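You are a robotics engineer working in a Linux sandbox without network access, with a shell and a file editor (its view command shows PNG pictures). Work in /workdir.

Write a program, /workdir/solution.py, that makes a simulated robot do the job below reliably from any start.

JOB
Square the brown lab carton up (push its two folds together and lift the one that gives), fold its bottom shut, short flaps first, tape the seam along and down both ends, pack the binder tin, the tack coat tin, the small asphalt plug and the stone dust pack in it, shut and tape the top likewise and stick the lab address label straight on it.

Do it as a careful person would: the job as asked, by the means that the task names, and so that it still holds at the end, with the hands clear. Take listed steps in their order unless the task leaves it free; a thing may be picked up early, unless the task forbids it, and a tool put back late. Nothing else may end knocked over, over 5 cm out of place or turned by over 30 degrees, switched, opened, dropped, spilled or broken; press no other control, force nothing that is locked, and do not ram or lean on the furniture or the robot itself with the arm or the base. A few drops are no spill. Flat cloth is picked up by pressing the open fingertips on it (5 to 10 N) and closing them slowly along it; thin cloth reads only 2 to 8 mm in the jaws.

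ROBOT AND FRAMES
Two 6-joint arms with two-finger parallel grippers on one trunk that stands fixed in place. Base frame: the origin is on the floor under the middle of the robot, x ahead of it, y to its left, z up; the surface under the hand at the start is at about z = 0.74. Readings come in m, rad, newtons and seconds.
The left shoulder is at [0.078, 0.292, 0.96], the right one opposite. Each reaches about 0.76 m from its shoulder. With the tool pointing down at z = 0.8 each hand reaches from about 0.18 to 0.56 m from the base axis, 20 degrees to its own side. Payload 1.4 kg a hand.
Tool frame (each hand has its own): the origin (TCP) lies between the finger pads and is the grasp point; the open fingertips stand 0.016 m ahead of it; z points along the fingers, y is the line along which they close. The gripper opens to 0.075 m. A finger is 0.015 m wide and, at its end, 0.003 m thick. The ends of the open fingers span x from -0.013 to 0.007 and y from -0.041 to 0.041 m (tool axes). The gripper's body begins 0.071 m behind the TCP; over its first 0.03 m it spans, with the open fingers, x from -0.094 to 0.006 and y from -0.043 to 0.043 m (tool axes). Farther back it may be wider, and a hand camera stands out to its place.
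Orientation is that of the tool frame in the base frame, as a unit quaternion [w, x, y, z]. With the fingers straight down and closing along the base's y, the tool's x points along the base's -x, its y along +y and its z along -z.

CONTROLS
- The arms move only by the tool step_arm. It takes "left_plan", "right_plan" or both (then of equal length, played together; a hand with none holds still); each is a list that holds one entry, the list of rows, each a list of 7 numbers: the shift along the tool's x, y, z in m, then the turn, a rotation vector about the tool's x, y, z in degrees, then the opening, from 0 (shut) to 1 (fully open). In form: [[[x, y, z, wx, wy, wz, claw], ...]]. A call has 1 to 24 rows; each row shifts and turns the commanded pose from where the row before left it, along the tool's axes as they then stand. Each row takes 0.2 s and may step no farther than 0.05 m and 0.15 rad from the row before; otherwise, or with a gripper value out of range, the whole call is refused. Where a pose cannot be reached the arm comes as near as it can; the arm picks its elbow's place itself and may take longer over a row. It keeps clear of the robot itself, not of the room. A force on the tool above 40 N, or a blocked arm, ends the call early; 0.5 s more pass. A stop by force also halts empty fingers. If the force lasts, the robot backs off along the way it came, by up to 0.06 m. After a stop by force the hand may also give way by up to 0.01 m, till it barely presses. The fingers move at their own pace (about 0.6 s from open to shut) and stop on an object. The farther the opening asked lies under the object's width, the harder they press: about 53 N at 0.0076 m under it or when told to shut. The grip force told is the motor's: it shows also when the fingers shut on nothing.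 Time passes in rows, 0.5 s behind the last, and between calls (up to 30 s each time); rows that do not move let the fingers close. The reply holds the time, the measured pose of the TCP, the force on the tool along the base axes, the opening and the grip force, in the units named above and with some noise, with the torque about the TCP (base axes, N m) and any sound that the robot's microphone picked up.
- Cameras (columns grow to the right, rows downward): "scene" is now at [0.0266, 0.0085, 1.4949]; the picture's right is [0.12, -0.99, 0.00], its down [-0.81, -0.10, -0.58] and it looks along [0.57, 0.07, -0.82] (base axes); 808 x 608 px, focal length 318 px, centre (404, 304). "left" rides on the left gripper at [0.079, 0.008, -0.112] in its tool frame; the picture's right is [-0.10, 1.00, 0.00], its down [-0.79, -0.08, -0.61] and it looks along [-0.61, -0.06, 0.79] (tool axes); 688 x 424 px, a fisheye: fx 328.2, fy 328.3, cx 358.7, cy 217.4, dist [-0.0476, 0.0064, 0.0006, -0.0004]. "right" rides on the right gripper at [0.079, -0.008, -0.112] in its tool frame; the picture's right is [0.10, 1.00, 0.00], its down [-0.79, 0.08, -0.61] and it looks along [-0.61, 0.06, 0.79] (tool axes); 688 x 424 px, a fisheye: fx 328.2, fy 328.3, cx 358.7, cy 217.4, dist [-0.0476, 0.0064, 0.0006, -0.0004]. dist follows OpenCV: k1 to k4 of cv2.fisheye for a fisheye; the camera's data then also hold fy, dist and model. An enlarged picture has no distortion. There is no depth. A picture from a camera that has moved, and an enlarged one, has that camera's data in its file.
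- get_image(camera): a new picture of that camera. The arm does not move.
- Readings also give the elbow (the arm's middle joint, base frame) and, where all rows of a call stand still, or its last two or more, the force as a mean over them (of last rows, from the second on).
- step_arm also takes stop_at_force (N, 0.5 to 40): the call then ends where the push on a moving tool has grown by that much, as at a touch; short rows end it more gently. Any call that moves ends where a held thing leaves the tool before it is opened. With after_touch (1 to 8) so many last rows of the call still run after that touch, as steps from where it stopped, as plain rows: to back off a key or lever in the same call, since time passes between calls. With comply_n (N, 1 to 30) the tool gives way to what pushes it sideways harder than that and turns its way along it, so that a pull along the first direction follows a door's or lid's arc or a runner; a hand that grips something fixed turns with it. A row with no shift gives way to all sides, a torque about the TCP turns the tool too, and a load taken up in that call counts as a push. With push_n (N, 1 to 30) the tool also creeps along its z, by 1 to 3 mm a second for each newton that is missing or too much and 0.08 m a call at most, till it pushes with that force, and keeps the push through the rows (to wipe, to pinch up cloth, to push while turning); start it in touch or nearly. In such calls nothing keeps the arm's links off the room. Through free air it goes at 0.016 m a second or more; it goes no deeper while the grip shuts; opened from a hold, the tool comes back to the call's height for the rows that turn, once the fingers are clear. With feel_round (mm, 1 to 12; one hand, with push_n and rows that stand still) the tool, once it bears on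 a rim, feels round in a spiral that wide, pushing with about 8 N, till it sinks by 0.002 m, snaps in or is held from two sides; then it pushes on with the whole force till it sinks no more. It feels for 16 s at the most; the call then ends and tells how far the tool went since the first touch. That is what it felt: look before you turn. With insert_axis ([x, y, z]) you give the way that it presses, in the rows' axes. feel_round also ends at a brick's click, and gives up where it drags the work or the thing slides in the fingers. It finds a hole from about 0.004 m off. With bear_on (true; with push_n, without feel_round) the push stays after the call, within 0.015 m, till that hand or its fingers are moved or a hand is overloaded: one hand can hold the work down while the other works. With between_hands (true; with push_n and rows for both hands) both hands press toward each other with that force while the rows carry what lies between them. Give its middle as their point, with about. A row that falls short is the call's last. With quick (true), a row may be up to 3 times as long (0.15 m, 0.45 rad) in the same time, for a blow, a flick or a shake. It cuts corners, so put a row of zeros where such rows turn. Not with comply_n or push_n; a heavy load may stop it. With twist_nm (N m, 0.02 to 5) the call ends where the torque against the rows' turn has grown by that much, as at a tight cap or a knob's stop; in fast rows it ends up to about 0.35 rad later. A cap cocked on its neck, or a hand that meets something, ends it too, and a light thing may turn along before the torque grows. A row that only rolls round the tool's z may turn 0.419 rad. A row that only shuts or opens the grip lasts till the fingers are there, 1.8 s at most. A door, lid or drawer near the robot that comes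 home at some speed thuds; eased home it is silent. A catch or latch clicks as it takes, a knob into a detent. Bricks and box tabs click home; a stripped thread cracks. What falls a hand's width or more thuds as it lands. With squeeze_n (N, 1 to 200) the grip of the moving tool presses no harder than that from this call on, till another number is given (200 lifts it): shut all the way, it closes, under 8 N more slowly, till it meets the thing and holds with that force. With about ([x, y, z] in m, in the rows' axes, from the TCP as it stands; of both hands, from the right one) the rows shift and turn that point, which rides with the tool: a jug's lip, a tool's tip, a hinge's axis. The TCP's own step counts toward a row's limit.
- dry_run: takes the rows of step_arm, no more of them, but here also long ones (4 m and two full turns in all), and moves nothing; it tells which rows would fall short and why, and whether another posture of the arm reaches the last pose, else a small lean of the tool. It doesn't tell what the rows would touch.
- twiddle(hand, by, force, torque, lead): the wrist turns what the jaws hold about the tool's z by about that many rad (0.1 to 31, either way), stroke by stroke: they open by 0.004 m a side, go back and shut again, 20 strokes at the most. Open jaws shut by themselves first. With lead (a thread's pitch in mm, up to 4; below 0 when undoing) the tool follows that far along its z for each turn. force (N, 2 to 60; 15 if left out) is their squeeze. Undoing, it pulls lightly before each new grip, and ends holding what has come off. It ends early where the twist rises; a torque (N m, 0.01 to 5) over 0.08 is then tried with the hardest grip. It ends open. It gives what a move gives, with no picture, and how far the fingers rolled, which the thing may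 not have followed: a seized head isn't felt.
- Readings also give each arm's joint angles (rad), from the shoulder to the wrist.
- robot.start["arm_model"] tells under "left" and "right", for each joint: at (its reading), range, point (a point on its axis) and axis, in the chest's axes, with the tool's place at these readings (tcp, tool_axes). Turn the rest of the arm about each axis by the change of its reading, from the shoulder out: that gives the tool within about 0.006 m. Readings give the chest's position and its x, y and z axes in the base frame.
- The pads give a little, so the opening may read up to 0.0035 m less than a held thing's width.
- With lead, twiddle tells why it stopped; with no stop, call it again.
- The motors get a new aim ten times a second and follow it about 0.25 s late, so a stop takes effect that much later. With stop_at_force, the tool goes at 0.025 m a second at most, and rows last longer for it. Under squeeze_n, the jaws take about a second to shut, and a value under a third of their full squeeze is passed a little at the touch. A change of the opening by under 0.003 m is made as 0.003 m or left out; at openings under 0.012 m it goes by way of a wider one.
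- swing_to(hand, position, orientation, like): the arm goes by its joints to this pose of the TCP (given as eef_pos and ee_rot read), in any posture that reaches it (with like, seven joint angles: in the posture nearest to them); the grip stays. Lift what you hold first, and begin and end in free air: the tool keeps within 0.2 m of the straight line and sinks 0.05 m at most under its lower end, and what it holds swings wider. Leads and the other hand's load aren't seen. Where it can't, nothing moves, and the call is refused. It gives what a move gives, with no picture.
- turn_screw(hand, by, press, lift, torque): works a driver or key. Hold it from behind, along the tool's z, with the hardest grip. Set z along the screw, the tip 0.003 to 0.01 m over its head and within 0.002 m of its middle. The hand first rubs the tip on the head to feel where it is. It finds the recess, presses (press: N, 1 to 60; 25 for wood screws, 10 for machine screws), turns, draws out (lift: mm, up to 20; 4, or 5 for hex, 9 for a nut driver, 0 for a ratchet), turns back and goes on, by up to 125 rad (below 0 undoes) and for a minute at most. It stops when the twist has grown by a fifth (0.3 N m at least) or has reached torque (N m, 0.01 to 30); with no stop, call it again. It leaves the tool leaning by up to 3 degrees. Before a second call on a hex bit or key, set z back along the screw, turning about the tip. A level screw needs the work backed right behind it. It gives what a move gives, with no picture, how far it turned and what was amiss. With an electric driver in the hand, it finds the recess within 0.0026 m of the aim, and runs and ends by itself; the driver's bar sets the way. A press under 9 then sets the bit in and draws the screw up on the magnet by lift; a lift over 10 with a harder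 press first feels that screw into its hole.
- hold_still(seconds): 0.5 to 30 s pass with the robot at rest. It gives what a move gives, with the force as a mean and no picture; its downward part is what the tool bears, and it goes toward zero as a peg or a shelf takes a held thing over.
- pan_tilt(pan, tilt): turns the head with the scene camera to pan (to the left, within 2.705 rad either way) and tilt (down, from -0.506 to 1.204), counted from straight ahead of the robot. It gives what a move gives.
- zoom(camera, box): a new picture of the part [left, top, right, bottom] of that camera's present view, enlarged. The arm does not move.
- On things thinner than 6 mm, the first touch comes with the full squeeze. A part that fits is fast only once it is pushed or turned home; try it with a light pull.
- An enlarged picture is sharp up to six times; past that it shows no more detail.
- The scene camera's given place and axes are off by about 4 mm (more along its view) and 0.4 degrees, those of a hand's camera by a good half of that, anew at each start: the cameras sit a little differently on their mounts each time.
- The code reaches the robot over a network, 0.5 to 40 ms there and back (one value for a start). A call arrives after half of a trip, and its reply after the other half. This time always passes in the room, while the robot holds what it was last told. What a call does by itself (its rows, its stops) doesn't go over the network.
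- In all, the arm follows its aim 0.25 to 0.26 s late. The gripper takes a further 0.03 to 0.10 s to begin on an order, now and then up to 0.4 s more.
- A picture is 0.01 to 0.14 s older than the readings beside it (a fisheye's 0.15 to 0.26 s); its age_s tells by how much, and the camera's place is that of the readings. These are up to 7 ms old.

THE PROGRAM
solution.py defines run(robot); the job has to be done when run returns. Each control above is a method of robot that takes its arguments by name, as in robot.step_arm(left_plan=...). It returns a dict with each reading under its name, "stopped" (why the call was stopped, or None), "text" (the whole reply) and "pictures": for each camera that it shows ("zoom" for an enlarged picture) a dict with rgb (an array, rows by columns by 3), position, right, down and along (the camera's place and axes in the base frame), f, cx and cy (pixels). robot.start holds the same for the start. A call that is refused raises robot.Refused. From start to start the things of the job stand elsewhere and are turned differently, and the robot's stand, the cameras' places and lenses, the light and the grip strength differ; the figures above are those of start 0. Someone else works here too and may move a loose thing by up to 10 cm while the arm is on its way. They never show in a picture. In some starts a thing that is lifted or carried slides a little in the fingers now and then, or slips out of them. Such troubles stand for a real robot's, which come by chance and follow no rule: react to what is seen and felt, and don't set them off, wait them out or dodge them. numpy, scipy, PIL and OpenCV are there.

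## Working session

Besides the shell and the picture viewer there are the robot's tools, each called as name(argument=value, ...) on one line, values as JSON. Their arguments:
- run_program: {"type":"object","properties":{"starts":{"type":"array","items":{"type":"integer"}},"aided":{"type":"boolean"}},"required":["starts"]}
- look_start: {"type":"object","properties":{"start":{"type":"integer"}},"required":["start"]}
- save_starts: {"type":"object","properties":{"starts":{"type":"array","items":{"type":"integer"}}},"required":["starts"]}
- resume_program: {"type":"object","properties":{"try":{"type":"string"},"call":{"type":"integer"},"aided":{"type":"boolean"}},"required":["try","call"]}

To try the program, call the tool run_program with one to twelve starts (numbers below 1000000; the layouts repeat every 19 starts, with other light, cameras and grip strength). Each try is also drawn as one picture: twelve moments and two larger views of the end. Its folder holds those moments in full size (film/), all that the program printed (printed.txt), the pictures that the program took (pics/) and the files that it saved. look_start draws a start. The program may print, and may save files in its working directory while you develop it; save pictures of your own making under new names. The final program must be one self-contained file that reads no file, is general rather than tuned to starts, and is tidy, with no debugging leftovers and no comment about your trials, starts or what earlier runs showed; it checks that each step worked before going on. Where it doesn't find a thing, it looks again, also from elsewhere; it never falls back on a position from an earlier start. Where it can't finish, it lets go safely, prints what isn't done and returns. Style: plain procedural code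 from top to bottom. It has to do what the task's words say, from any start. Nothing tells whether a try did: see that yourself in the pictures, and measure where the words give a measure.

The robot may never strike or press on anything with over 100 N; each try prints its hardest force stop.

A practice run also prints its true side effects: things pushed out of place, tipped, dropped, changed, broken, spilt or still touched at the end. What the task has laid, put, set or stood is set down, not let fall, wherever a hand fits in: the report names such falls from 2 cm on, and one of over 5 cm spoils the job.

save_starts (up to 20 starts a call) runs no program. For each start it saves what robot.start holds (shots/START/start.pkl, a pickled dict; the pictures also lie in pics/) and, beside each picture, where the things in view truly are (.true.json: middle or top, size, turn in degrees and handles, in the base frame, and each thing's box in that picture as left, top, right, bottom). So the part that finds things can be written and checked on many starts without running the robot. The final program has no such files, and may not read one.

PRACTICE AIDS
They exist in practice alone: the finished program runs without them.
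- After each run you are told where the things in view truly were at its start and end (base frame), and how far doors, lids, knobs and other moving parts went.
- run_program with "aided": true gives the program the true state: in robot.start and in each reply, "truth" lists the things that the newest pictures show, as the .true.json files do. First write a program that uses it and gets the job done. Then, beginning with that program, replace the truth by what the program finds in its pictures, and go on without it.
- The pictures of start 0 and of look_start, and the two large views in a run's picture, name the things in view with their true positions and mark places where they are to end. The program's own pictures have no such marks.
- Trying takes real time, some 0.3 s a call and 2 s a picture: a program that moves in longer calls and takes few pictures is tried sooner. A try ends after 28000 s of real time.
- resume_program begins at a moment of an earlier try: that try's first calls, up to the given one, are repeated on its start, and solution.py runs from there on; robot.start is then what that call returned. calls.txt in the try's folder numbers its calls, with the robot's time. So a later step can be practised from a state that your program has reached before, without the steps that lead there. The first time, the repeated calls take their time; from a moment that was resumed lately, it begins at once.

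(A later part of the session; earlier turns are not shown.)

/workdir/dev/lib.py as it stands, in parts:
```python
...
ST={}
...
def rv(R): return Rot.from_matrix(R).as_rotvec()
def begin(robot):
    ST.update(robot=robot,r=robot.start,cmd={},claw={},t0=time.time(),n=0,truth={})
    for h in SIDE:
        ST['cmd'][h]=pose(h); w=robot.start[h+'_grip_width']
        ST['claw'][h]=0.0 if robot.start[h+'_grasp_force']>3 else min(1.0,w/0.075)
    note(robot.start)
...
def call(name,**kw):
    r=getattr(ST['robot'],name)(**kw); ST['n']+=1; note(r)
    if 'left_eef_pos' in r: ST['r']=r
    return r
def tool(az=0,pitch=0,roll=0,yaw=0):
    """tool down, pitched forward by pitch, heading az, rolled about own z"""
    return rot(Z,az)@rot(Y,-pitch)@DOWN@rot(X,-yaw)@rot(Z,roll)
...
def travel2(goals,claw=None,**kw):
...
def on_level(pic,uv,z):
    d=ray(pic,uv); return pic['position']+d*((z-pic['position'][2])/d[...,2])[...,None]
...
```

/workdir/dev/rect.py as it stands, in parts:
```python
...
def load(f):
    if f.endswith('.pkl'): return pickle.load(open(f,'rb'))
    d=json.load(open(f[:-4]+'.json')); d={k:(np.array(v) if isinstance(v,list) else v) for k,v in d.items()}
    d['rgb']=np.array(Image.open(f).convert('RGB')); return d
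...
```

```bash
cd /workdir; ls; ls dev runs; cat dev/lib.py; cat dev/kin.py; cat dev/use.sh; cat solution.py
```

```text
dev
pics
runs
shots
solution.py
start0
dev:
__pycache__
base0.py
carve.py
e1.py
e2.py
e3.py
e4.py
e5.py
kin.py
lib.py
rect.py
sheet.py
use.sh
vox0.npy
vox1.npy

runs:
002_start0
003_start0
004_start0
005_start0
006_start1
007_start12
008_start12
009_start8
010_start7
011_start8
012_start15
013_start15
014_start15
import time, pickle, os, sys
import numpy as np
from kin import *
from PIL import Image
np.set_printoptions(precision=4,suppress=True,linewidth=220)
DOWN=np.diag([-1.0,1,-1])
X,Y,Z=np.eye(3)
ST={}
def pose(h):
    r=ST['r']; w,x,y,z=r[h+'_ee_rot']
    return np.array(r[h+'_eef_pos']),Rot.from_quat([x,y,z,w]).as_matrix()
def quat(R):
    x,y,z,w=Rot.from_matrix(R).as_quat(); return [w,x,y,z]
def rv(R): return Rot.from_matrix(R).as_rotvec()
def begin(robot):
    ST.update(robot=robot,r=robot.start,cmd={},claw={},t0=time.time(),n=0,truth={})
    for h in SIDE:
        ST['cmd'][h]=pose(h); w=robot.start[h+'_grip_width']
        ST['claw'][h]=0.0 if robot.start[h+'_grasp_force']>3 else min(1.0,w/0.075)
    note(robot.start)
def note(r):
    for t in r.get('truth',[]) or []: ST['truth'][t['name']]=t
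def call(name,**kw):
    r=getattr(ST['robot'],name)(**kw); ST['n']+=1; note(r)
    if 'left_eef_pos' in r: ST['r']=r
    return r
def tool(az=0,pitch=0,roll=0,yaw=0):
    """tool down, pitched forward by pitch, heading az, rolled about own z"""
    return rot(Z,az)@rot(Y,-pitch)@DOWN@rot(X,-yaw)@rot(Z,roll)
def play(paths,**kw):
    """paths: hand -> list of (p,R,claw) one per row"""
    n=len(next(iter(paths.values()))); r=None
    for i in range(0,n,24):
        args={}
        for h,path in paths.items():
            p,R=ST['cmd'][h]; rows=[]
            for p1,R1,c in path[i:i+24]:
                rows.append([*map(float,R.T@(p1-p)),*map(float,np.degrees(rv(R.T@R1))),float(c)]); p,R=p1,R1
            args[h+'_plan']=[rows]; ST['cmd'][h]=(p,R); ST['claw'][h]=c
        r=call('step_arm',**args,**kw)
        if r['stopped']:
            for h in paths: ST['cmd'][h]=pose(h)
            break
    return r
def between(a,b,s):
    return a[0]+(b[0]-a[0])*s, a[1]@Rot.from_rotvec(rv(a[1].T@b[1])*s).as_matrix()
def nrows(a,b,step,turn): return max(1,int(np.ceil(max(np.linalg.norm(b[0]-a[0])/step,np.linalg.norm(rv(a[1].T@b[1]))/turn)-1e-6)))
def move2(goals,step=0.03,turn=0.12,claw=None,**kw):
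    """goals: hand -> list of (p,R) waypoints, equal length"""
    paths={h:[] for h in goals}; cur={h:ST['cmd'][h] for h in goals}
    for k in range(len(next(iter(goals.values())))):
        nxt={h:(np.array(g[k][0],float) if g[k][0] is not None else cur[h][0], g[k][1] if g[k][1] is not None else cur[h][1]) for h,g in goals.items()}
        n=max(nrows(cur[h],nxt[h],step,turn) for h in goals)
        for h in goals:
            c=ST['claw'][h] if claw is None else (claw.get(h,ST['claw'][h]) if isinstance(claw,dict) else claw)
            paths[h]+=[(*between(cur[h],nxt[h],(i+1)/n),c) for i in range(n)]
        cur=nxt
    return play(paths,**kw)
def move(h,p=None,R=None,**kw): return move2({h:[(p,R)]},**kw)
def shift(h,d,**kw): return move(h,ST['cmd'][h][0]+np.array(d,float),None,**kw)
def grip(h,c,n=1,**kw): return play({h:[(*ST['cmd'][h],c)]*n},**kw)
def jpath(h,a,b,step=0.04,turn=0.13):
    qa,qb=ik(h,*a),ik(h,*b)
    assert qb is not None, ('unreachable',h,b[0])
    if margin(h,*b)<0: print('  !! limit',h,b[0],qb)
    n=1
    while True:
        P=[a]+[fk(h,qa+(qb-qa)*(i+1)/n)[:2] for i in range(n)]
        if all(nrows(P[i],P[i+1],step,turn)==1 for i in range(n)): return P[1:]
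        n+=1
def travel2(goals,claw=None,**kw):
    paths={}
    for h,ws in goals.items():
        cur=ST['cmd'][h]; P=[]
        for p,R in ws:
            b=(np.array(p,float),R); P+=jpath(h,cur,b,**kw); cur=b
        c=ST['claw'][h] if claw is None else (claw.get(h,ST['claw'][h]) if isinstance(claw,dict) else claw)
        paths[h]=[(p,R,c) for p,R in P]
    n=max(map(len,paths.values()))
    return play({h:P+[P[-1]]*(n-len(P)) for h,P in paths.items()})
def travel(h,p,R,**kw): return travel2({h:[(p,R)]},**kw)
def show(tag,*hs):
    r=ST['r']; s=f"[{ST['n']}] {tag} t={r['time']} rt={time.time()-ST['t0']:.0f}"
    for h in hs:
        p,R=pose(h); pc,Rc=ST['cmd'][h]
        s+=f" | {h[0]} p={p} e={((p-pc)*1000).round(1)} er={np.degrees(rv(R@Rc.T)).round(1)} F={r[h+'_force']} w={r[h+'_grip_width']}"
    snd=[l for l in r['text'].split('\n') if 'sound' in l or 'heard' in l or 'short' in l]
    print(s,r['stopped'] or '',*snd,flush=True)
def snap(name,cam='scene',box=None):
    r=call('zoom',camera=cam,box=[float(b) for b in box]) if box is not None else call('get_image',camera=cam)
    pic=r['pictures']['zoom' if box is not None else cam]
    if name:
        Image.fromarray(pic['rgb']).save(name+'.png'); pickle.dump(dict(pic,state={k:v for k,v in ST['r'].items() if k not in('pictures','text')},truth=r.get('truth')),open(name+'.pkl','wb'))
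    if box is None: ST['cam_'+cam]=pic
    return pic
def project(pic,P):
    d=np.asarray(P,float)-pic['position']; x,y,z=d@pic['right'],d@pic['down'],d@pic['along']
    if pic.get('model')=='fisheye':
        r=np.hypot(x,y)+1e-12; th=np.arctan2(r,z); k=pic['dist']
        td=th*(1+k[0]*th**2+k[1]*th**4+k[2]*th**6+k[3]*th**8)
        return np.stack([pic['cx']+pic['f']*td*x/r,pic['cy']+pic.get('fy',pic['f'])*td*y/r],-1)
    return np.stack([pic['cx']+pic['f']*x/z,pic['cy']+pic['f']*y/z],-1)
def ray(pic,uv):
    uv=np.asarray(uv,float); x=(uv[...,0]-pic['cx'])/pic['f']; y=(uv[...,1]-pic['cy'])/pic.get('fy',pic['f']); z=np.ones_like(x)
    if pic.get('model')=='fisheye':
        td=np.hypot(x,y)+1e-12; th=td.copy(); k=pic['dist']
        for _ in range(8): th=td/(1+k[0]*th**2+k[1]*th**4+k[2]*th**6+k[3]*th**8)
        x,y,z=x/td*np.sin(th),y/td*np.sin(th),np.cos(th)
    d=x[...,None]*pic['right']+y[...,None]*pic['down']+z[...,None]*pic['along']
    return d/np.linalg.norm(d,axis=-1,keepdims=True)
def on_level(pic,uv,z):
    d=ray(pic,uv); return pic['position']+d*((z-pic['position'][2])/d[...,2])[...,None]
def snap_at(name,P,half):
    """zoomed scene picture round a point"""
    pic=ST.get('cam_scene') or ST['robot'].start['pictures'].get('scene') or snap(None)
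    ST['cam_scene']=pic
    u,v=project(pic,P); w=half*pic['f']/((np.array(P)-pic['position'])@pic['along'])
    return snap(name,'scene',[max(0,u-w*1.33),max(0,v-w),min(808,u+w*1.33),min(608,v+w)])
def angles():
    return ' '.join(f"{n[17:].replace(' ','_')}={t['now']:.0f}" for n,t in sorted(ST['truth'].items()) if 'now' in t)
def tipto(tip,R): return (np.array(tip,float)-0.016*R[:,2],R)
def short():
    T=ST['truth']; s=''
    for n in('right wall','left wall','back wall','left bottom flap','right bottom flap','front bottom flap','back bottom flap','left top flap','right top flap','front top flap','back top flap'):
        t=T.get('brown lab carton '+n)
        if t: s+=' %s=%.0f'%(''.join(w[0] for w in n.split()),t['now'])
    t=T.get('brown lab carton inside',{})
    return s+f" in={t.get('top')} {t.get('yaw')}"
KP=np.array([80,80,80,10,10,10.])
def jac(h,q):
    p,R,_=fk(h,q); J=np.zeros((6,6))
    for i in range(6):
        d=q.copy(); d[i]+=1e-5; p1,R1,_=fk(h,d); J[:3,i]=(p1-p)/1e-5; J[3:,i]=rv(R1@R.T)/1e-5
    return J
def loaded(h,p,R,F,at=None,M=None):
    """commanded pose that makes the hand at (p,R) push with force F at the point at"""
    q=ik(h,p,R); at=p+0.016*R[:,2] if at is None else at
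    W=np.r_[F,np.cross(at-p,F)+(0 if M is None else M)]
    return fk(h,q+jac(h,q).T@W/KP)[:2]
def joints(tag,h):
    q=ik(h,*pose(h)); qc=ik(h,*ST['cmd'][h]); r=ST['r']
    tau=jac(h,q).T@np.r_[r[h+'_force'],r[h+'_wrist_torque']]
    print('   ',tag,h,'dq',(q-qc).round(3),'tau',tau.round(2),'k',(tau/(q-qc)).round(0))
def _quad(a,b,c,d,n=5,m=4):
    s=np.linspace(0,1,n)[:,None,None]; t=np.linspace(0,1,m)[None,:,None]
    a,b,c,d=map(np.array,(a,b,c,d))
    return ((1-s)*((1-t)*a+t*b)+s*((1-t)*c+t*d)).reshape(-1,3)
def _box(x,y,z,n=0.015):
    g=[np.linspace(a,b,max(2,int(round(abs(b-a)/n))+1)) for a,b in(x,y,z)]
    return np.stack(np.meshgrid(*g),-1).reshape(-1,3)
def hand_points(w=0.0):
    P=[]
    for s in(1,-1):
        for t0,t1 in((0,0),(0.003,0.026)):
            P.append(_quad([-0.008,s*(w/2+t0),0.016],[0.007,s*(w/2+t0),0.016],[-0.06,s*(w/2+t1),-0.042],[0.016,s*(w/2+t1),-0.042],8,5))
        P.append(_box((-0.092,0.018),(s*w/2,s*(w/2+0.028)),(-0.062,-0.046)))
    P.append(_box((-0.096,0.02),(-0.045,0.045),(-0.08,-0.056))); P.append(_box((-0.096,-0.08),(-0.058,0),(-0.06,-0.046)))
    P.append(_box((-0.08,-0.01),(-0.035,0.035),(-0.135,-0.08),0.02)); P.append(_box((-0.1,-0.08),(-0.035,0.035),(-0.105,-0.08),0.02))
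    P.append(_box((0.07,0.1),(-0.02,0.02),(-0.135,-0.105))); P.append(_box((0,0.07),(-0.005,0.005),(-0.125,-0.115)))
    P.append(_box((-0.085,0.0),(-0.042,0.042),(-0.2,-0.135),0.03))
    return np.vstack(P)
def box_dist(P,c,R,half):
    d=np.abs((P-c)@R)-half
    return np.linalg.norm(np.maximum(d,0),axis=-1)+np.minimum(d.max(-1),0)
def cyl_dist(P,c,r,top):
    d=np.stack([np.linalg.norm(P[...,:2]-np.array(c)[:2],axis=-1)-r,P[...,2]-top],-1)
    return np.linalg.norm(np.maximum(d,0),axis=-1)+np.minimum(d.max(-1),0)
def gaps(p,R,w=0.0,T=None):
    T=T or ST['truth']; P=p+hand_points(w)@R.T; o={}
    t=T.get('label feeder')
    if t: o['feeder']=box_dist(P,np.array(t['centre']),rot(Z,t['yaw']),np.array(t['size'])/2).min()
    t=T.get('lab address label')
    if t: o['label']=box_dist(P,np.array(t['centre']),rot(Z,t['yaw']),np.array([0.038,0.057,0.001])).min()
    t=T.get('red tape gun')
    if t:
        G=rot(Z,t['yaw']); c=np.array(t['centre'])
        o['gun']=min(cyl_dist(P,c+G@[0.036,0.009,0],0.054,0.798).min(),cyl_dist(P,c+G@[0.142,-0.05,0],0.025,0.798).min(),box_dist(P,c+G@[-0.092,-0.018,0],G,np.array([0.062,0.011,0.018])).min())
    for n in('binder tin','tack coat tin','small asphalt plug','stone dust pack'):
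        if n in T: o['items']=min(o.get('items',1),cyl_dist(P,T[n]['centre'],0.045 if 'pack' in n else 0.028,0.778).min())
    return {k:round(float(v),3) for k,v in o.items()}
def carton_frame():
    t=ST['truth']['brown lab carton inside']; yaw=t['yaw']; a=np.radians(yaw); u=np.array([np.cos(a),np.sin(a),0]); v=np.cross(Z,u)
    return np.array([*t['top'][:2],0.74])+0.0445*v,u,v,yaw
import numpy as np
from scipy.spatial.transform import Rotation as Rot

SIDE = {"left": 1.0, "right": -1.0}
LOW = np.array([-2.583, -1.535, 0.035, -1.535, -1.535, -2.059])
HIGH = np.array([2.583, 2.059, 3.054, 1.535, 1.535, 2.059])
UPPER, FORE, FORE_BEND, WRIST, HAND, CRANK = 0.2639, 0.2522, 0.2402, 0.074, 0.1662, 0.044


def unit(v):
    v = np.asarray(v, float)
    return v / np.linalg.norm(v)


def rot(axis, deg):
    return Rot.from_rotvec(unit(axis) * np.radians(deg)).as_matrix()


def fk(hand, q):
    """q: azimuth, shoulder, elbow, wrist pitch, wrist yaw, roll. Gives TCP, axes and joint points."""
    az = q[0]
    r = np.array([np.cos(az), np.sin(az), 0.0]); n = np.array([-r[1], r[0], 0.0]); up = np.array([0, 0, 1.0])
    d = lambda a: r * np.sin(a) + up * np.cos(a)
    s = np.array([0.06, 0.3 * SIDE[hand], 0.96]) + 0.02 * r
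    e = s + UPPER * d(q[1])
    w = e + FORE * d(q[1] + q[2] - FORE_BEND)
    ph = q[1] + q[2] + q[3]
    c = w + WRIST * d(ph)
    z = d(ph) * np.cos(q[4]) + n * np.sin(q[4])
    x0 = d(ph + np.pi / 2); y0 = np.cross(z, x0)
    x = x0 * np.cos(q[5]) + y0 * np.sin(q[5])
    R = np.column_stack([x, np.cross(z, x), z])
    return c + HAND * z + CRANK * x, R, [s, e, w, c]


def ik(hand, p, R):
    z, x = R[:, 2], R[:, 0]
    c = np.asarray(p) - HAND * z - CRANK * x - np.array([0.06, 0.3 * SIDE[hand], 0.96])
    az = np.arctan2(c[1], c[0])
    r = np.array([np.cos(az), np.sin(az), 0.0]); n = np.array([-r[1], r[0], 0.0])
    yaw = np.arcsin(np.clip(z @ n, -1, 1))
    ph = np.arctan2(z @ r, z[2]) % (2 * np.pi)
    if ph > 1.75 * np.pi:
        ph -= 2 * np.pi
    x0 = r * np.cos(ph) - np.array([0, 0, 1.0]) * np.sin(ph)
    roll = np.arctan2(x @ np.cross(z, x0), x @ x0)
    u, v = c @ r - 0.02 - WRIST * np.sin(ph), c[2] - WRIST * np.cos(ph)
    cs = (u * u + v * v - UPPER ** 2 - FORE ** 2) / (2 * UPPER * FORE)
    if abs(cs) > 1:
        return None
    b = np.arccos(cs)
    sh = np.arctan2(u, v) - np.arctan2(FORE * np.sin(b), UPPER + FORE * cs)
    el = b + FORE_BEND
    return np.array([az, sh, el, ph - sh - el, yaw, roll])


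def margin(hand, p, R):
    q = ik(hand, p, R)
    if q is None:
        return -1.0
    return min(np.min(q - LOW), np.min(HIGH - q), q[2] - FORE_BEND - 0.15)
#!/bin/bash
# make solution.py a thin wrapper round a dev script
{ echo "import sys; sys.path.insert(0,'/workdir/dev')"; cat /workdir/dev/$1; } > /workdir/solution.py
import sys; sys.path.insert(0,'/workdir/dev')
from lib import *
def run(robot):
    begin(robot)
    ST['claw']={'left':0,'right':0}
    snap(None); c,u,v,yaw=carton_frame()
    Lf=c-0.127*u-0.02*v; H=c+0.125*u+[0,0,0.003]-0.02*v
    RL=lambda l: rot(v,-l)@tool(yaw+90,0); RR=lambda l: rot(v,l)@tool(yaw+90,0)
    g=[gaps(*tipto(Lf-0.012*u,RL(8))),gaps(*tipto(H+0.18*u,RR(5)))]; print(g)
    if min(min(x.values()) for x in g)<-0.003: return
    travel2({'left':[tipto(Lf-0.012*u+[0,0,0.1],RL(8))],'right':[tipto(H+0.18*u+[0,0,0.1],RR(5))]},claw=0)
    move2({'left':[tipto(Lf-0.012*u+[0,0,-0.006],RL(8))],'right':[tipto(H+0.18*u+[0,0,-0.007],RR(5))]},step=0.015); show('down','left','right')
    for k,F in enumerate([2,10,18,24,30,36]):
        move2({'left':[loaded('left',*tipto(Lf-0.003*u,RL(8)),F*u-4*Z)],'right':[loaded('right',*tipto(H+0.174*u+[0,0,0.0],RR(5)),-F*u)]},step=0.008)
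        show('F%d'%F,'left','right'); snap_at(f'b{k}',c+0.085*u,0.25); print(short(),ST['truth']['brown lab carton left wall']['now'])
        if ST['truth']['brown lab carton left wall']['now']>8 or ST['r']['stopped'] or np.linalg.norm(pose('left')[0]-ST['cmd']['left'][0])<0.002*F-0.005: break
```

View /workdir/start0/pics/000_scene.png

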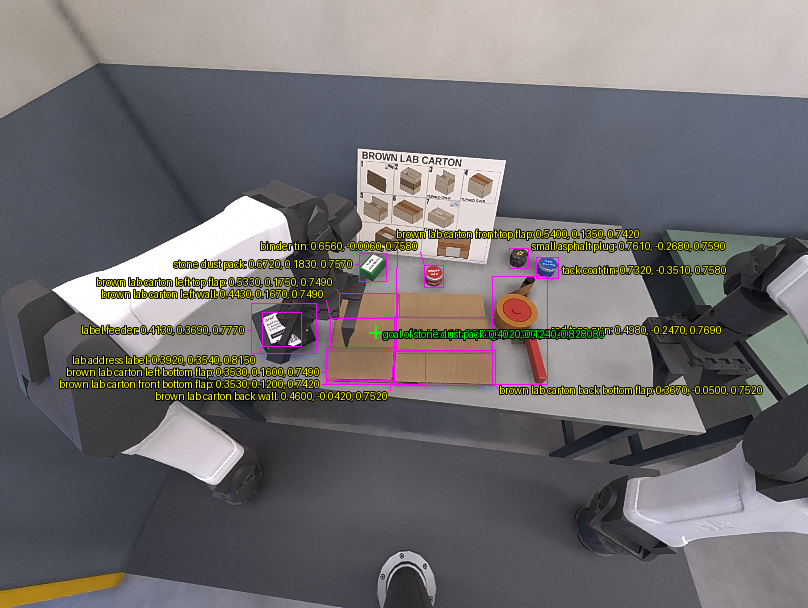

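```bash
cd /workdir; cat shots/15/pics/000_scene.true.json | python3 -c "
import json,sys
d=json.load(sys.stdin)
for t in (d if isinstance(d,list) else d.get('things',d)): print(t)"; ls runs/014_start15 runs/014_start15/pics; cat runs/014_start15/calls.txt | head -40; ls pics
```

```text
{'name': 'brown lab carton', 'centre': [0.371, 0.133, 0.742], 'size': [0.25, 0.101, 0.004], 'yaw': -97.0, 'tilt': 0, 'foot_top_z': [0.74, 0.743]}
{'name': 'binder tin', 'centre': [0.568, 0.136, 0.758], 'size': [0.055, 0.055, 0.036], 'yaw': -117.0, 'tilt': 0, 'foot_top_z': [0.74, 0.776], 'box': [372, 256, 396, 283]}
{'name': 'brown lab carton inside', 'top': [0.327, 0.138, 0.828], 'size': [0.238, 0.158], 'yaw': -97.0}
{'name': 'tack coat tin', 'centre': [0.683, -0.219, 0.758], 'size': [0.055, 0.055, 0.036], 'yaw': -133.0, 'tilt': 0, 'foot_top_z': [0.74, 0.776]}
{'name': 'small asphalt plug', 'centre': [0.639, -0.422, 0.759], 'size': [0.051, 0.051, 0.038], 'yaw': 140.0, 'tilt': 0, 'foot_top_z': [0.74, 0.778]}
{'name': 'stone dust pack', 'centre': [0.604, 0.483, 0.757], 'size': [0.075, 0.05, 0.034], 'yaw': 136.0, 'tilt': 0, 'foot_top_z': [0.74, 0.774]}
{'name': 'lab address label', 'centre': [0.438, 0.444, 0.815], 'size': [0.076, 0.114, 0.0], 'yaw': -106.0, 'tilt': 0, 'foot_top_z': [0.814, 0.816], 'box': [201, 268, 262, 314]}
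{'name': 'brown lab carton back bottom flap', 'centre': [0.258, -0.025, 0.752], 'handles': [[0.218, -0.061, 0.752]], 'moves': 'turns', 'axis': [-0.12, -0.99, 0.0], 'pivot': [0.301, -0.03, 0.752], 'now': 0.0, 'shut_open': [90.0, 0.0], 'box': [374, 371, 504, 444]}
{'name': 'brown lab carton back wall', 'centre': [0.351, -0.036, 0.752], 'moves': 'turns', 'axis': [-0.99, 0.12, 0.0], 'pivot': [0.336, -0.16, 0.75], 'now': 178.0, 'shut_open': [90.0, 0.0], 'box': [384, 328, 511, 401]}
{'name': 'label feeder', 'centre': [0.463, 0.437, 0.777], 'size': [0.12, 0.118, 0.075], 'yaw': -106.0, 'tilt': 0, 'foot_top_z': [0.74, 0.815], 'box': [204, 257, 286, 321]}
{'name': 'brown lab carton left wall', 'centre': [0.376, 0.173, 0.749], 'moves': 'turns', 'axis': [-0.99, 0.12, 0.0], 'pivot': [0.366, 0.088, 0.75], 'now': 2.0, 'shut_open': [90.0, 0.0], 'box': [309, 315, 396, 369]}
{'name': 'brown lab carton left bottom flap', 'centre': [0.286, 0.183, 0.749], 'handles': [[0.249, 0.16, 0.75]], 'moves': 'turns', 'axis': [-0.12, -0.99, 0.03], 'pivot': [0.329, 0.178, 0.749], 'now': 0.0, 'shut_open': [90.0, 0.0], 'box': [294, 352, 383, 409]}
{'name': 'brown lab carton back top flap', 'centre': [0.444, -0.047, 0.752], 'handles': [[0.479, -0.051, 0.752]], 'moves': 'turns', 'axis': [0.12, 0.99, 0.0], 'pivot': [0.401, -0.042, 0.752], 'now': 0.0, 'shut_open': [90.0, 0.0], 'box': [398, 297, 505, 353]}
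{'name': 'brown lab carton left top flap', 'centre': [0.465, 0.162, 0.749], 'handles': [[0.5, 0.158, 0.749]], 'moves': 'turns', 'axis': [0.12, 0.99, -0.03], 'pivot': [0.422, 0.167, 0.749], 'now': 0.0, 'shut_open': [90.0, 0.0], 'box': [326, 285, 405, 330]}
{'name': 'brown lab carton front bottom flap', 'centre': [0.278, 0.144, 0.742], 'handles': [[0.248, 0.189, 0.742]], 'moves': 'turns', 'axis': [0.12, 0.99, 0.0], 'pivot': [0.321, 0.139, 0.742], 'now': 0.0, 'shut_open': [90.0, 0.0], 'box': [294, 372, 411, 422]}
{'name': 'brown lab carton front top flap', 'centre': [0.464, 0.122, 0.742], 'handles': [[0.499, 0.118, 0.742]], 'moves': 'turns', 'axis': [-0.12, -0.99, 0.0], 'pivot': [0.421, 0.127, 0.742], 'now': 0.0, 'shut_open': [90.0, 0.0], 'box': [339, 284, 407, 328]}
runs/014_start15:
b0.pkl
b0.png
b1.pkl
b1.png
b2.pkl
b2.png
b3.pkl
b3.png
calls.txt
film
film.png
pics
printed.txt
solution.py

runs/014_start15/pics:
006_scene.json
006_scene.png
010_zoom.json
010_zoom.png
013_zoom.json
013_zoom.png
015_zoom.json
015_zoom.png
017_zoom.json
017_zoom.png
1 1.4 s step_arm
2 3.3 s step_arm
3 4.9 s step_arm
4 5.8 s step_arm
5 5.8 s get_image
6 7.0 s step_arm
7 9.2 s step_arm
8 10.3 s step_arm
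9 10.3 s zoom
10 12.6 s step_arm
11 12.6 s zoom
12 14.8 s step_arm
13 14.8 s zoom
14 17.2 s step_arm
15 17.2 s zoom
```

```bash
cd /workdir; cat runs/013_start15/solution.py; cut -c1-330 runs/013_start15/printed.txt | tail -25; cut -c1-330 runs/014_start15/printed.txt | tail -12
```

```text
import sys; sys.path.insert(0,'/workdir/dev')
from lib import *
def run(robot):
    begin(robot)
    ST['claw']={'left':0,'right':0}
    snap(None); c,u,v,yaw=carton_frame()
    Lf=c-0.127*u; H=c+0.125*u+[0,0,0.003]
    RL=lambda l: rot(v,-l)@tool(yaw+90,0); RR=lambda l: rot(v,l)@tool(yaw+90,0)
    g=[gaps(*tipto(Lf-0.012*u,RL(8))),gaps(*tipto(H+0.18*u,RR(7)))]; print(g)
    if min(min(x.values()) for x in g)<0: return
    travel2({'left':[tipto(Lf-0.012*u+[0,0,0.1],RL(8))],'right':[tipto(H+0.18*u+[0,0,0.1],RR(7))]},claw=0)
    move2({'left':[tipto(Lf-0.012*u+[0,0,-0.006],RL(8))],'right':[tipto(H+0.18*u+[0,0,-0.007],RR(7))]},step=0.015); show('down','left','right')
    for k,F in enumerate([2,10,18,24,30,36]):
        move2({'left':[loaded('left',*tipto(Lf-0.003*u,RL(8)),F*u-4*Z)],'right':[loaded('right',*tipto(H+0.174*u+[0,0,0.0],RR(7)),-F*u)]},step=0.008)
        show('F%d'%F,'left','right'); snap_at(f'b{k}',c+0.085*u,0.25); print(short(),ST['truth']['brown lab carton left wall']['now'])
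        if ST['truth']['brown lab carton left wall']['now']>8 or ST['r']['stopped'] or np.linalg.norm(pose('left')[0]-ST['cmd']['left'][0])<0.002*F-0.005: break
[{'label': 0.048, 'gun': 0.449, 'items': 0.111}, {'label': 0.513, 'gun': -0.001, 'items': 0.23}]
[{'label': 0.048, 'gun': 0.449, 'items': 0.125}, {'label': 0.51, 'gun': 0.002, 'items': 0.25}]
[3] down t=9.2 rt=4 | l p=[0.3777 0.3063 0.7555] e=[6.2 4.1 5.7] er=[ 1.2 -0.7 -0.5] F=[-4.9, -0.5, 2.2] w=0.0 | r p=[ 0.3189 -0.1384  0.7568] e=[1.9 3.7 4.9] er=[ 0.4 -0.3 -0.2] F=[-1.5, -0.8, 5.1] w=0.0 
[4] F2 t=10.3 rt=6 | l p=[0.3757 0.297  0.7553] e=[ 9.  11.2  4.9] er=[ 1.8 -1.5 -0.5] F=[0.2, 3.1, 2.1] w=0.0 | r p=[ 0.3205 -0.1259  0.7602] e=[-2.8 -0.3 -1.1] er=[-0.1  0.6 -0.1] F=[-3.7, -3.0, -0.9] w=0.0 
 lw=2 bw=178 lbf=0 fbf=0 bbf=0 ltf=0 ftf=0 btf=0 in=[0.33, 0.165, 0.828] -97.0 2.0
[6] F10 t=12.6 rt=11 | l p=[0.3727 0.2886 0.7559] e=[17.4 37.   0.3] er=[ 8.2 -3.7 -0.7] F=[3.8, 7.7, 1.9] w=0.0 | r p=[ 0.3261 -0.1175  0.7642] e=[-17.4 -33.8 -11.5] er=[-8.3  3.4 -0.6] F=[-3.0, -9.0, -1.0] w=0.0 
 lw=2 bw=178 lbf=0 fbf=0 bbf=0 ltf=0 ftf=0 btf=0 in=[0.331, 0.167, 0.829] -97.0 2.0
[8] F18 t=14.8 rt=15 | l p=[0.3716 0.2863 0.7558] e=[28.4 67.1 -9. ] er=[15.8 -6.7 -1.6] F=[2.3, 15.2, 0.6] w=0.0 | r p=[ 0.3289 -0.1159  0.7653] e=[-30.6 -72.6 -32.1] er=[-17.9   6.3  -2.1] F=[-5.2, -17.1, -0.1] w=0.0 
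 lw=2 bw=178 lbf=0 fbf=0 bbf=0 ltf=0 ftf=0 btf=0 in=[0.331, 0.168, 0.829] -97.0 2.0
[10] F24 t=17.2 rt=18 | l p=[0.3752 0.2994 0.7555] e=[0. 0. 0.] er=[0. 0. 0.] F=[0.6, 3.1, 1.0] w=0.0 | r p=[ 0.3243 -0.129   0.7616] e=[0. 0. 0.] er=[0. 0. 0.] F=[1.5, -1.0, -0.3] w=0.0 stopped in row 5 (right hand): the arm was blocked (hand on something outside); the commanded pose is now the measured one
 lw=2 bw=178 lbf=0 fbf=0 bbf=0 ltf=0 ftf=0 btf=0 in=[0.331, 0.167, 0.828] -97.0 2.0
```

```bash
cd /workdir; cat /tmp/b.py | head -20; cat > dev/layouts.py <<'E'
import json,glob,numpy as np,cv2
def truth(s):
    T={}
    for f in glob.glob(f'/workdir/shots/{s}/pics/*.true.json'):
        d=json.load(open(f))
        for t in (d if isinstance(d,list) else d.get('things',d)): T[t['name']]=t
    return T
if __name__=='__main__':
    S=300; ims=[]
    for s in range(19):
        T=truth(s); im=np.full((270,400,3),255,np.uint8)
        px=lambda p:(int(200-p[1]*S),int(265-p[0]*S))
        def box(c,yaw,a,b,col):
            u=np.array([np.cos(np.radians(yaw)),np.sin(np.radians(yaw))]); v=np.array([-u[1],u[0]])
            cv2.polylines(im,[np.array([px(np.array(c[:2])+i*u+j*v) for i,j in((a[0],b[0]),(a[1],b[0]),(a[1],b[1]),(a[0],b[1]))])],True,col,1)
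        for x in(0.2,0.4,0.6): cv2.line(im,px((x,0.66)),px((x,-0.66)),(225,225,225))
        cv2.line(im,px((0,0)),px((0.85,0)),(225,225,225))
        t=T['brown lab carton']; box(t['centre'],t['yaw'],(-0.125,0.295),(-0.135,0.135),(30,90,160)); box(t['centre'],t['yaw'],(-0.125,0.125),(-0.05,0.05),(30,90,160))
        t=T['label feeder']; box(t['centre'],t['yaw'],(-0.06,0.06),(-0.059,0.059),(0,0,0))
        t=T['lab address label']; box(t['centre'],t['yaw'],(-0.038,0.038),(-0.057,0.057),(150,150,150))
        t=T['red tape gun']; box(t['centre'],t['yaw'],(-0.153,-0.03),(-0.029,-0.007),(0,0,255)); a=np.radians(t['yaw']); G=np.array([[np.cos(a),-np.sin(a)],[np.sin(a),np.cos(a)]])
        cv2.circle(im,px(t['centre'][:2]+G@[0.036,0.009]),int(0.054*S),(0,120,255)); cv2.circle(im,px(t['centre'][:2]+G@[0.142,-0.05]),int(0.012*S),(0,0,0))
        for n,col in(('binder tin',(0,0,255)),('tack coat tin',(255,0,0)),('small asphalt plug',(0,0,0))): cv2.circle(im,px(T[n]['centre']),int(0.027*S),col,-1)
        t=T['stone dust pack']; box(t['centre'],t['yaw'],(-0.0375,0.0375),(-0.025,0.025),(0,160,0))
        for y in(0.3,-0.3): cv2.circle(im,px((0.06,y)),4,(0,0,0),-1)
        cv2.putText(im,str(s),(5,20),0,0.6,(0,0,0),1); cv2.rectangle(im,(0,0),(399,269),(0,0,0))
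        ims.append(im)
    ims.append(ims[0]*0+255)
    cv2.imwrite('/tmp/lay.png',np.vstack([np.hstack(ims[i:i+4]) for i in range(0,20,4)]))
E
python3 dev/layouts.py
```

```text
import sys; sys.path.insert(0,'/workdir/dev')
from lib import *
import json
def truth(s):
    T={}
    for c in('scene','left','right'):
        for t in json.load(open(f'/workdir/shots/{s}/pics/000_{c}.true.json'))['things']: T.setdefault(t['name'],t)
    return T
if __name__=='__main__':
  for s in range(19):
    ST['truth']=truth(s); c,u,v,yaw=carton_frame(); o=[]
    for R in (tool(yaw+90),tool(yaw+90-90)):
        o.append([gaps(*tipto(c-0.135*u+dv*v,R))['feeder'] for dv in(-0.04,0,0.04)])
    if 'red tape gun' in ST['truth']:
      for R in (tool(yaw+90),tool(yaw+90+90)):
        o.append([gaps(*tipto(c+0.303*u+dv*v,R))['gun'] for dv in(-0.04,0,0.04)])
    print(s,o)Traceback (most recent call last):
  File "/workdir/dev/layouts.py", line 18, in <module>
    t=T['brown lab carton']; box(t['centre'],t['yaw'],(-0.125,0.295),(-0.135,0.135),(30,90,160)); box(t['centre'],t['yaw'],(-0.125,0.125),(-0.05,0.05),(30,90,160))
      ~^^^^^^^^^^^^^^^^^^^^
KeyError: 'brown lab carton'
```

View /tmp/lay.png

```text
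The path /tmp/lay.png does not exist. Please provide a valid path.
```

```bash
cd /workdir; python3 - <<'E'
import re
s=open('dev/layouts.py').read()
s=s.replace("        t=T['brown lab carton']; box","        t=dict(T['brown lab carton inside']); a=np.radians(t['yaw']); t['centre']=np.array(t['top'][:2])+0.0445*np.array([-np.sin(a),np.cos(a)]); box")
s=s.replace("        t=T['red tape gun']; box","        t=T.get('red tape gun',dict(centre=np.zeros(3),yaw=0)); box")
s=s.replace("cv2.circle(im,px(T[n]['centre'])","cv2.circle(im,px(T.get(n,dict(centre=[0,0]))['centre'])")
s=s.replace("t=T['stone dust pack']","t=T.get('stone dust pack',dict(centre=np.zeros(3),yaw=0))")
open('dev/layouts.py','w').write(s)
E
python3 dev/layouts.py
```

```text
(no output)
```

View /tmp/lay.png

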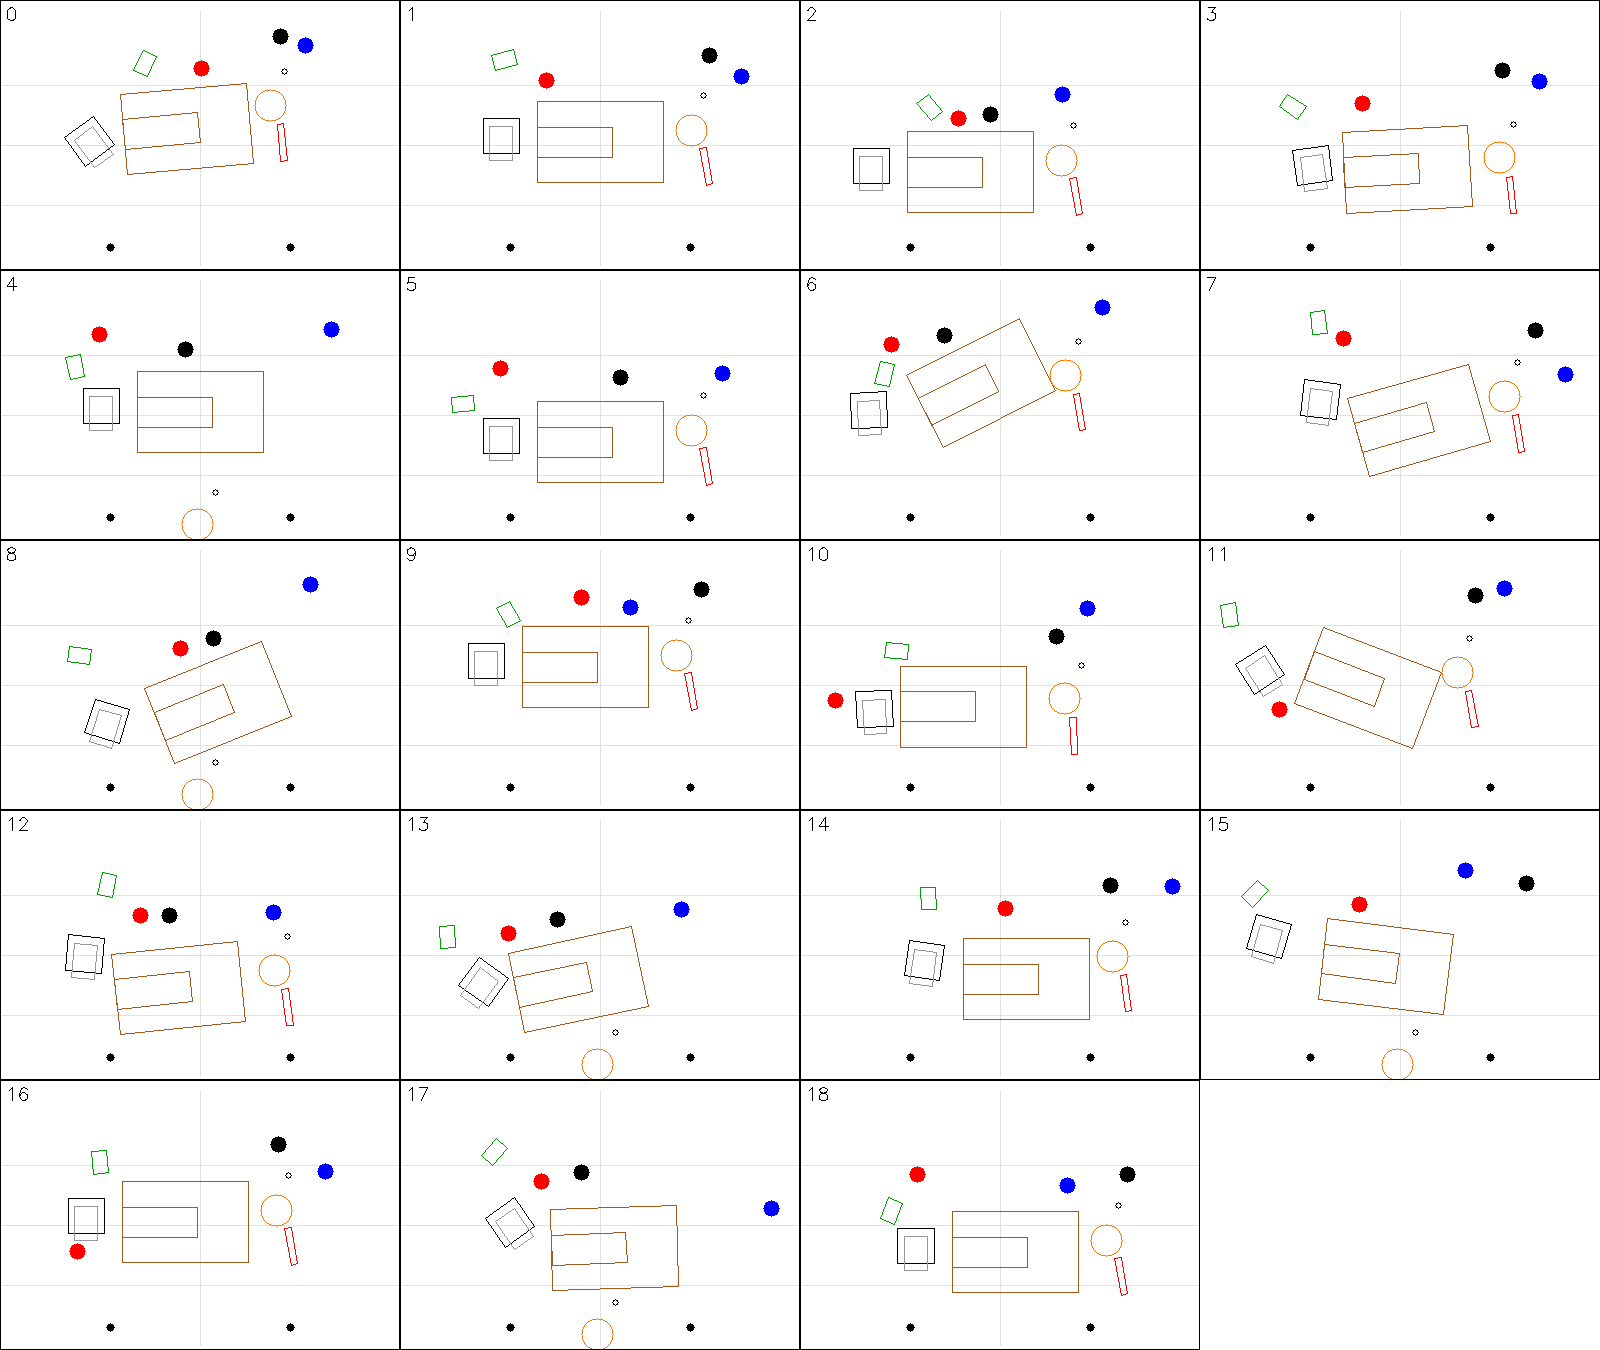

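```bash
cd /workdir
cat > dev/e6.py <<'E'
from lib import *
import re
def dry(h,P):
    p,R=ST['cmd'][h]; rows=[]
    for p1,R1 in P:
        rows.append([*map(float,R.T@(p1-p)),*map(float,np.degrees(rv(R.T@R1))),0.0]); p,R=p1,R1
    try: return call('dry_run',**{h+'_plan':[rows]})['text']
    except Exception as e: return 'REF '+str(e)
def run(robot):
    begin(robot)
    travel2({'left':[([0.36,0.15,0.95],tool(-20))],'right':[([0.22,-0.55,1.0],tool(-40))]},claw=0)
    out=[]
    for name,R in dict(down=tool(0),d60=tool(-60),p35=tool(0,35),p35r=tool(0,35,90),p35l=tool(0,35,-90),side=tool(-80,50),side90=tool(-90,88),sider=tool(-90,88,90)).items():
        for z in(0.765,0.86,0.98):
            for y in(0.2,0.0):
                P=[(np.array([0.40,y,max(z,0.85)]),R)]+[(np.array([x,y,z]),R) for x in np.arange(0.34,0.11,-0.01)]
                t=dry('left',P); out.append((name,z,y,P,t))
                print(name,z,y,t[:260].replace('\n',' | '))
    pickle.dump(out,open('dry.pkl','wb'))
E
dev/use.sh e6.py; python3 - <<'E'
import sys; sys.path.insert(0,'/workdir/dev')
from lib import *
pic=pickle.load(open('/workdir/shots/0/start.pkl','rb'))['pictures']['scene']
for z in(0.87,0.885,0.9): print(z,on_level(pic,[[220,432],[404,448],[560,462],[685,474]],z).round(3).tolist())
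E
```

```text
0.87 [[0.134, 0.368, 0.87], [0.146, 0.023, 0.87], [0.155, -0.256, 0.87], [0.161, -0.47, 0.87]]
0.885 [[0.131, 0.359, 0.885], [0.143, 0.022, 0.885], [0.152, -0.25, 0.885], [0.158, -0.458, 0.885]]
0.9 [[0.128, 0.351, 0.9], [0.14, 0.022, 0.9], [0.149, -0.243, 0.9], [0.155, -0.447, 0.9]]
```

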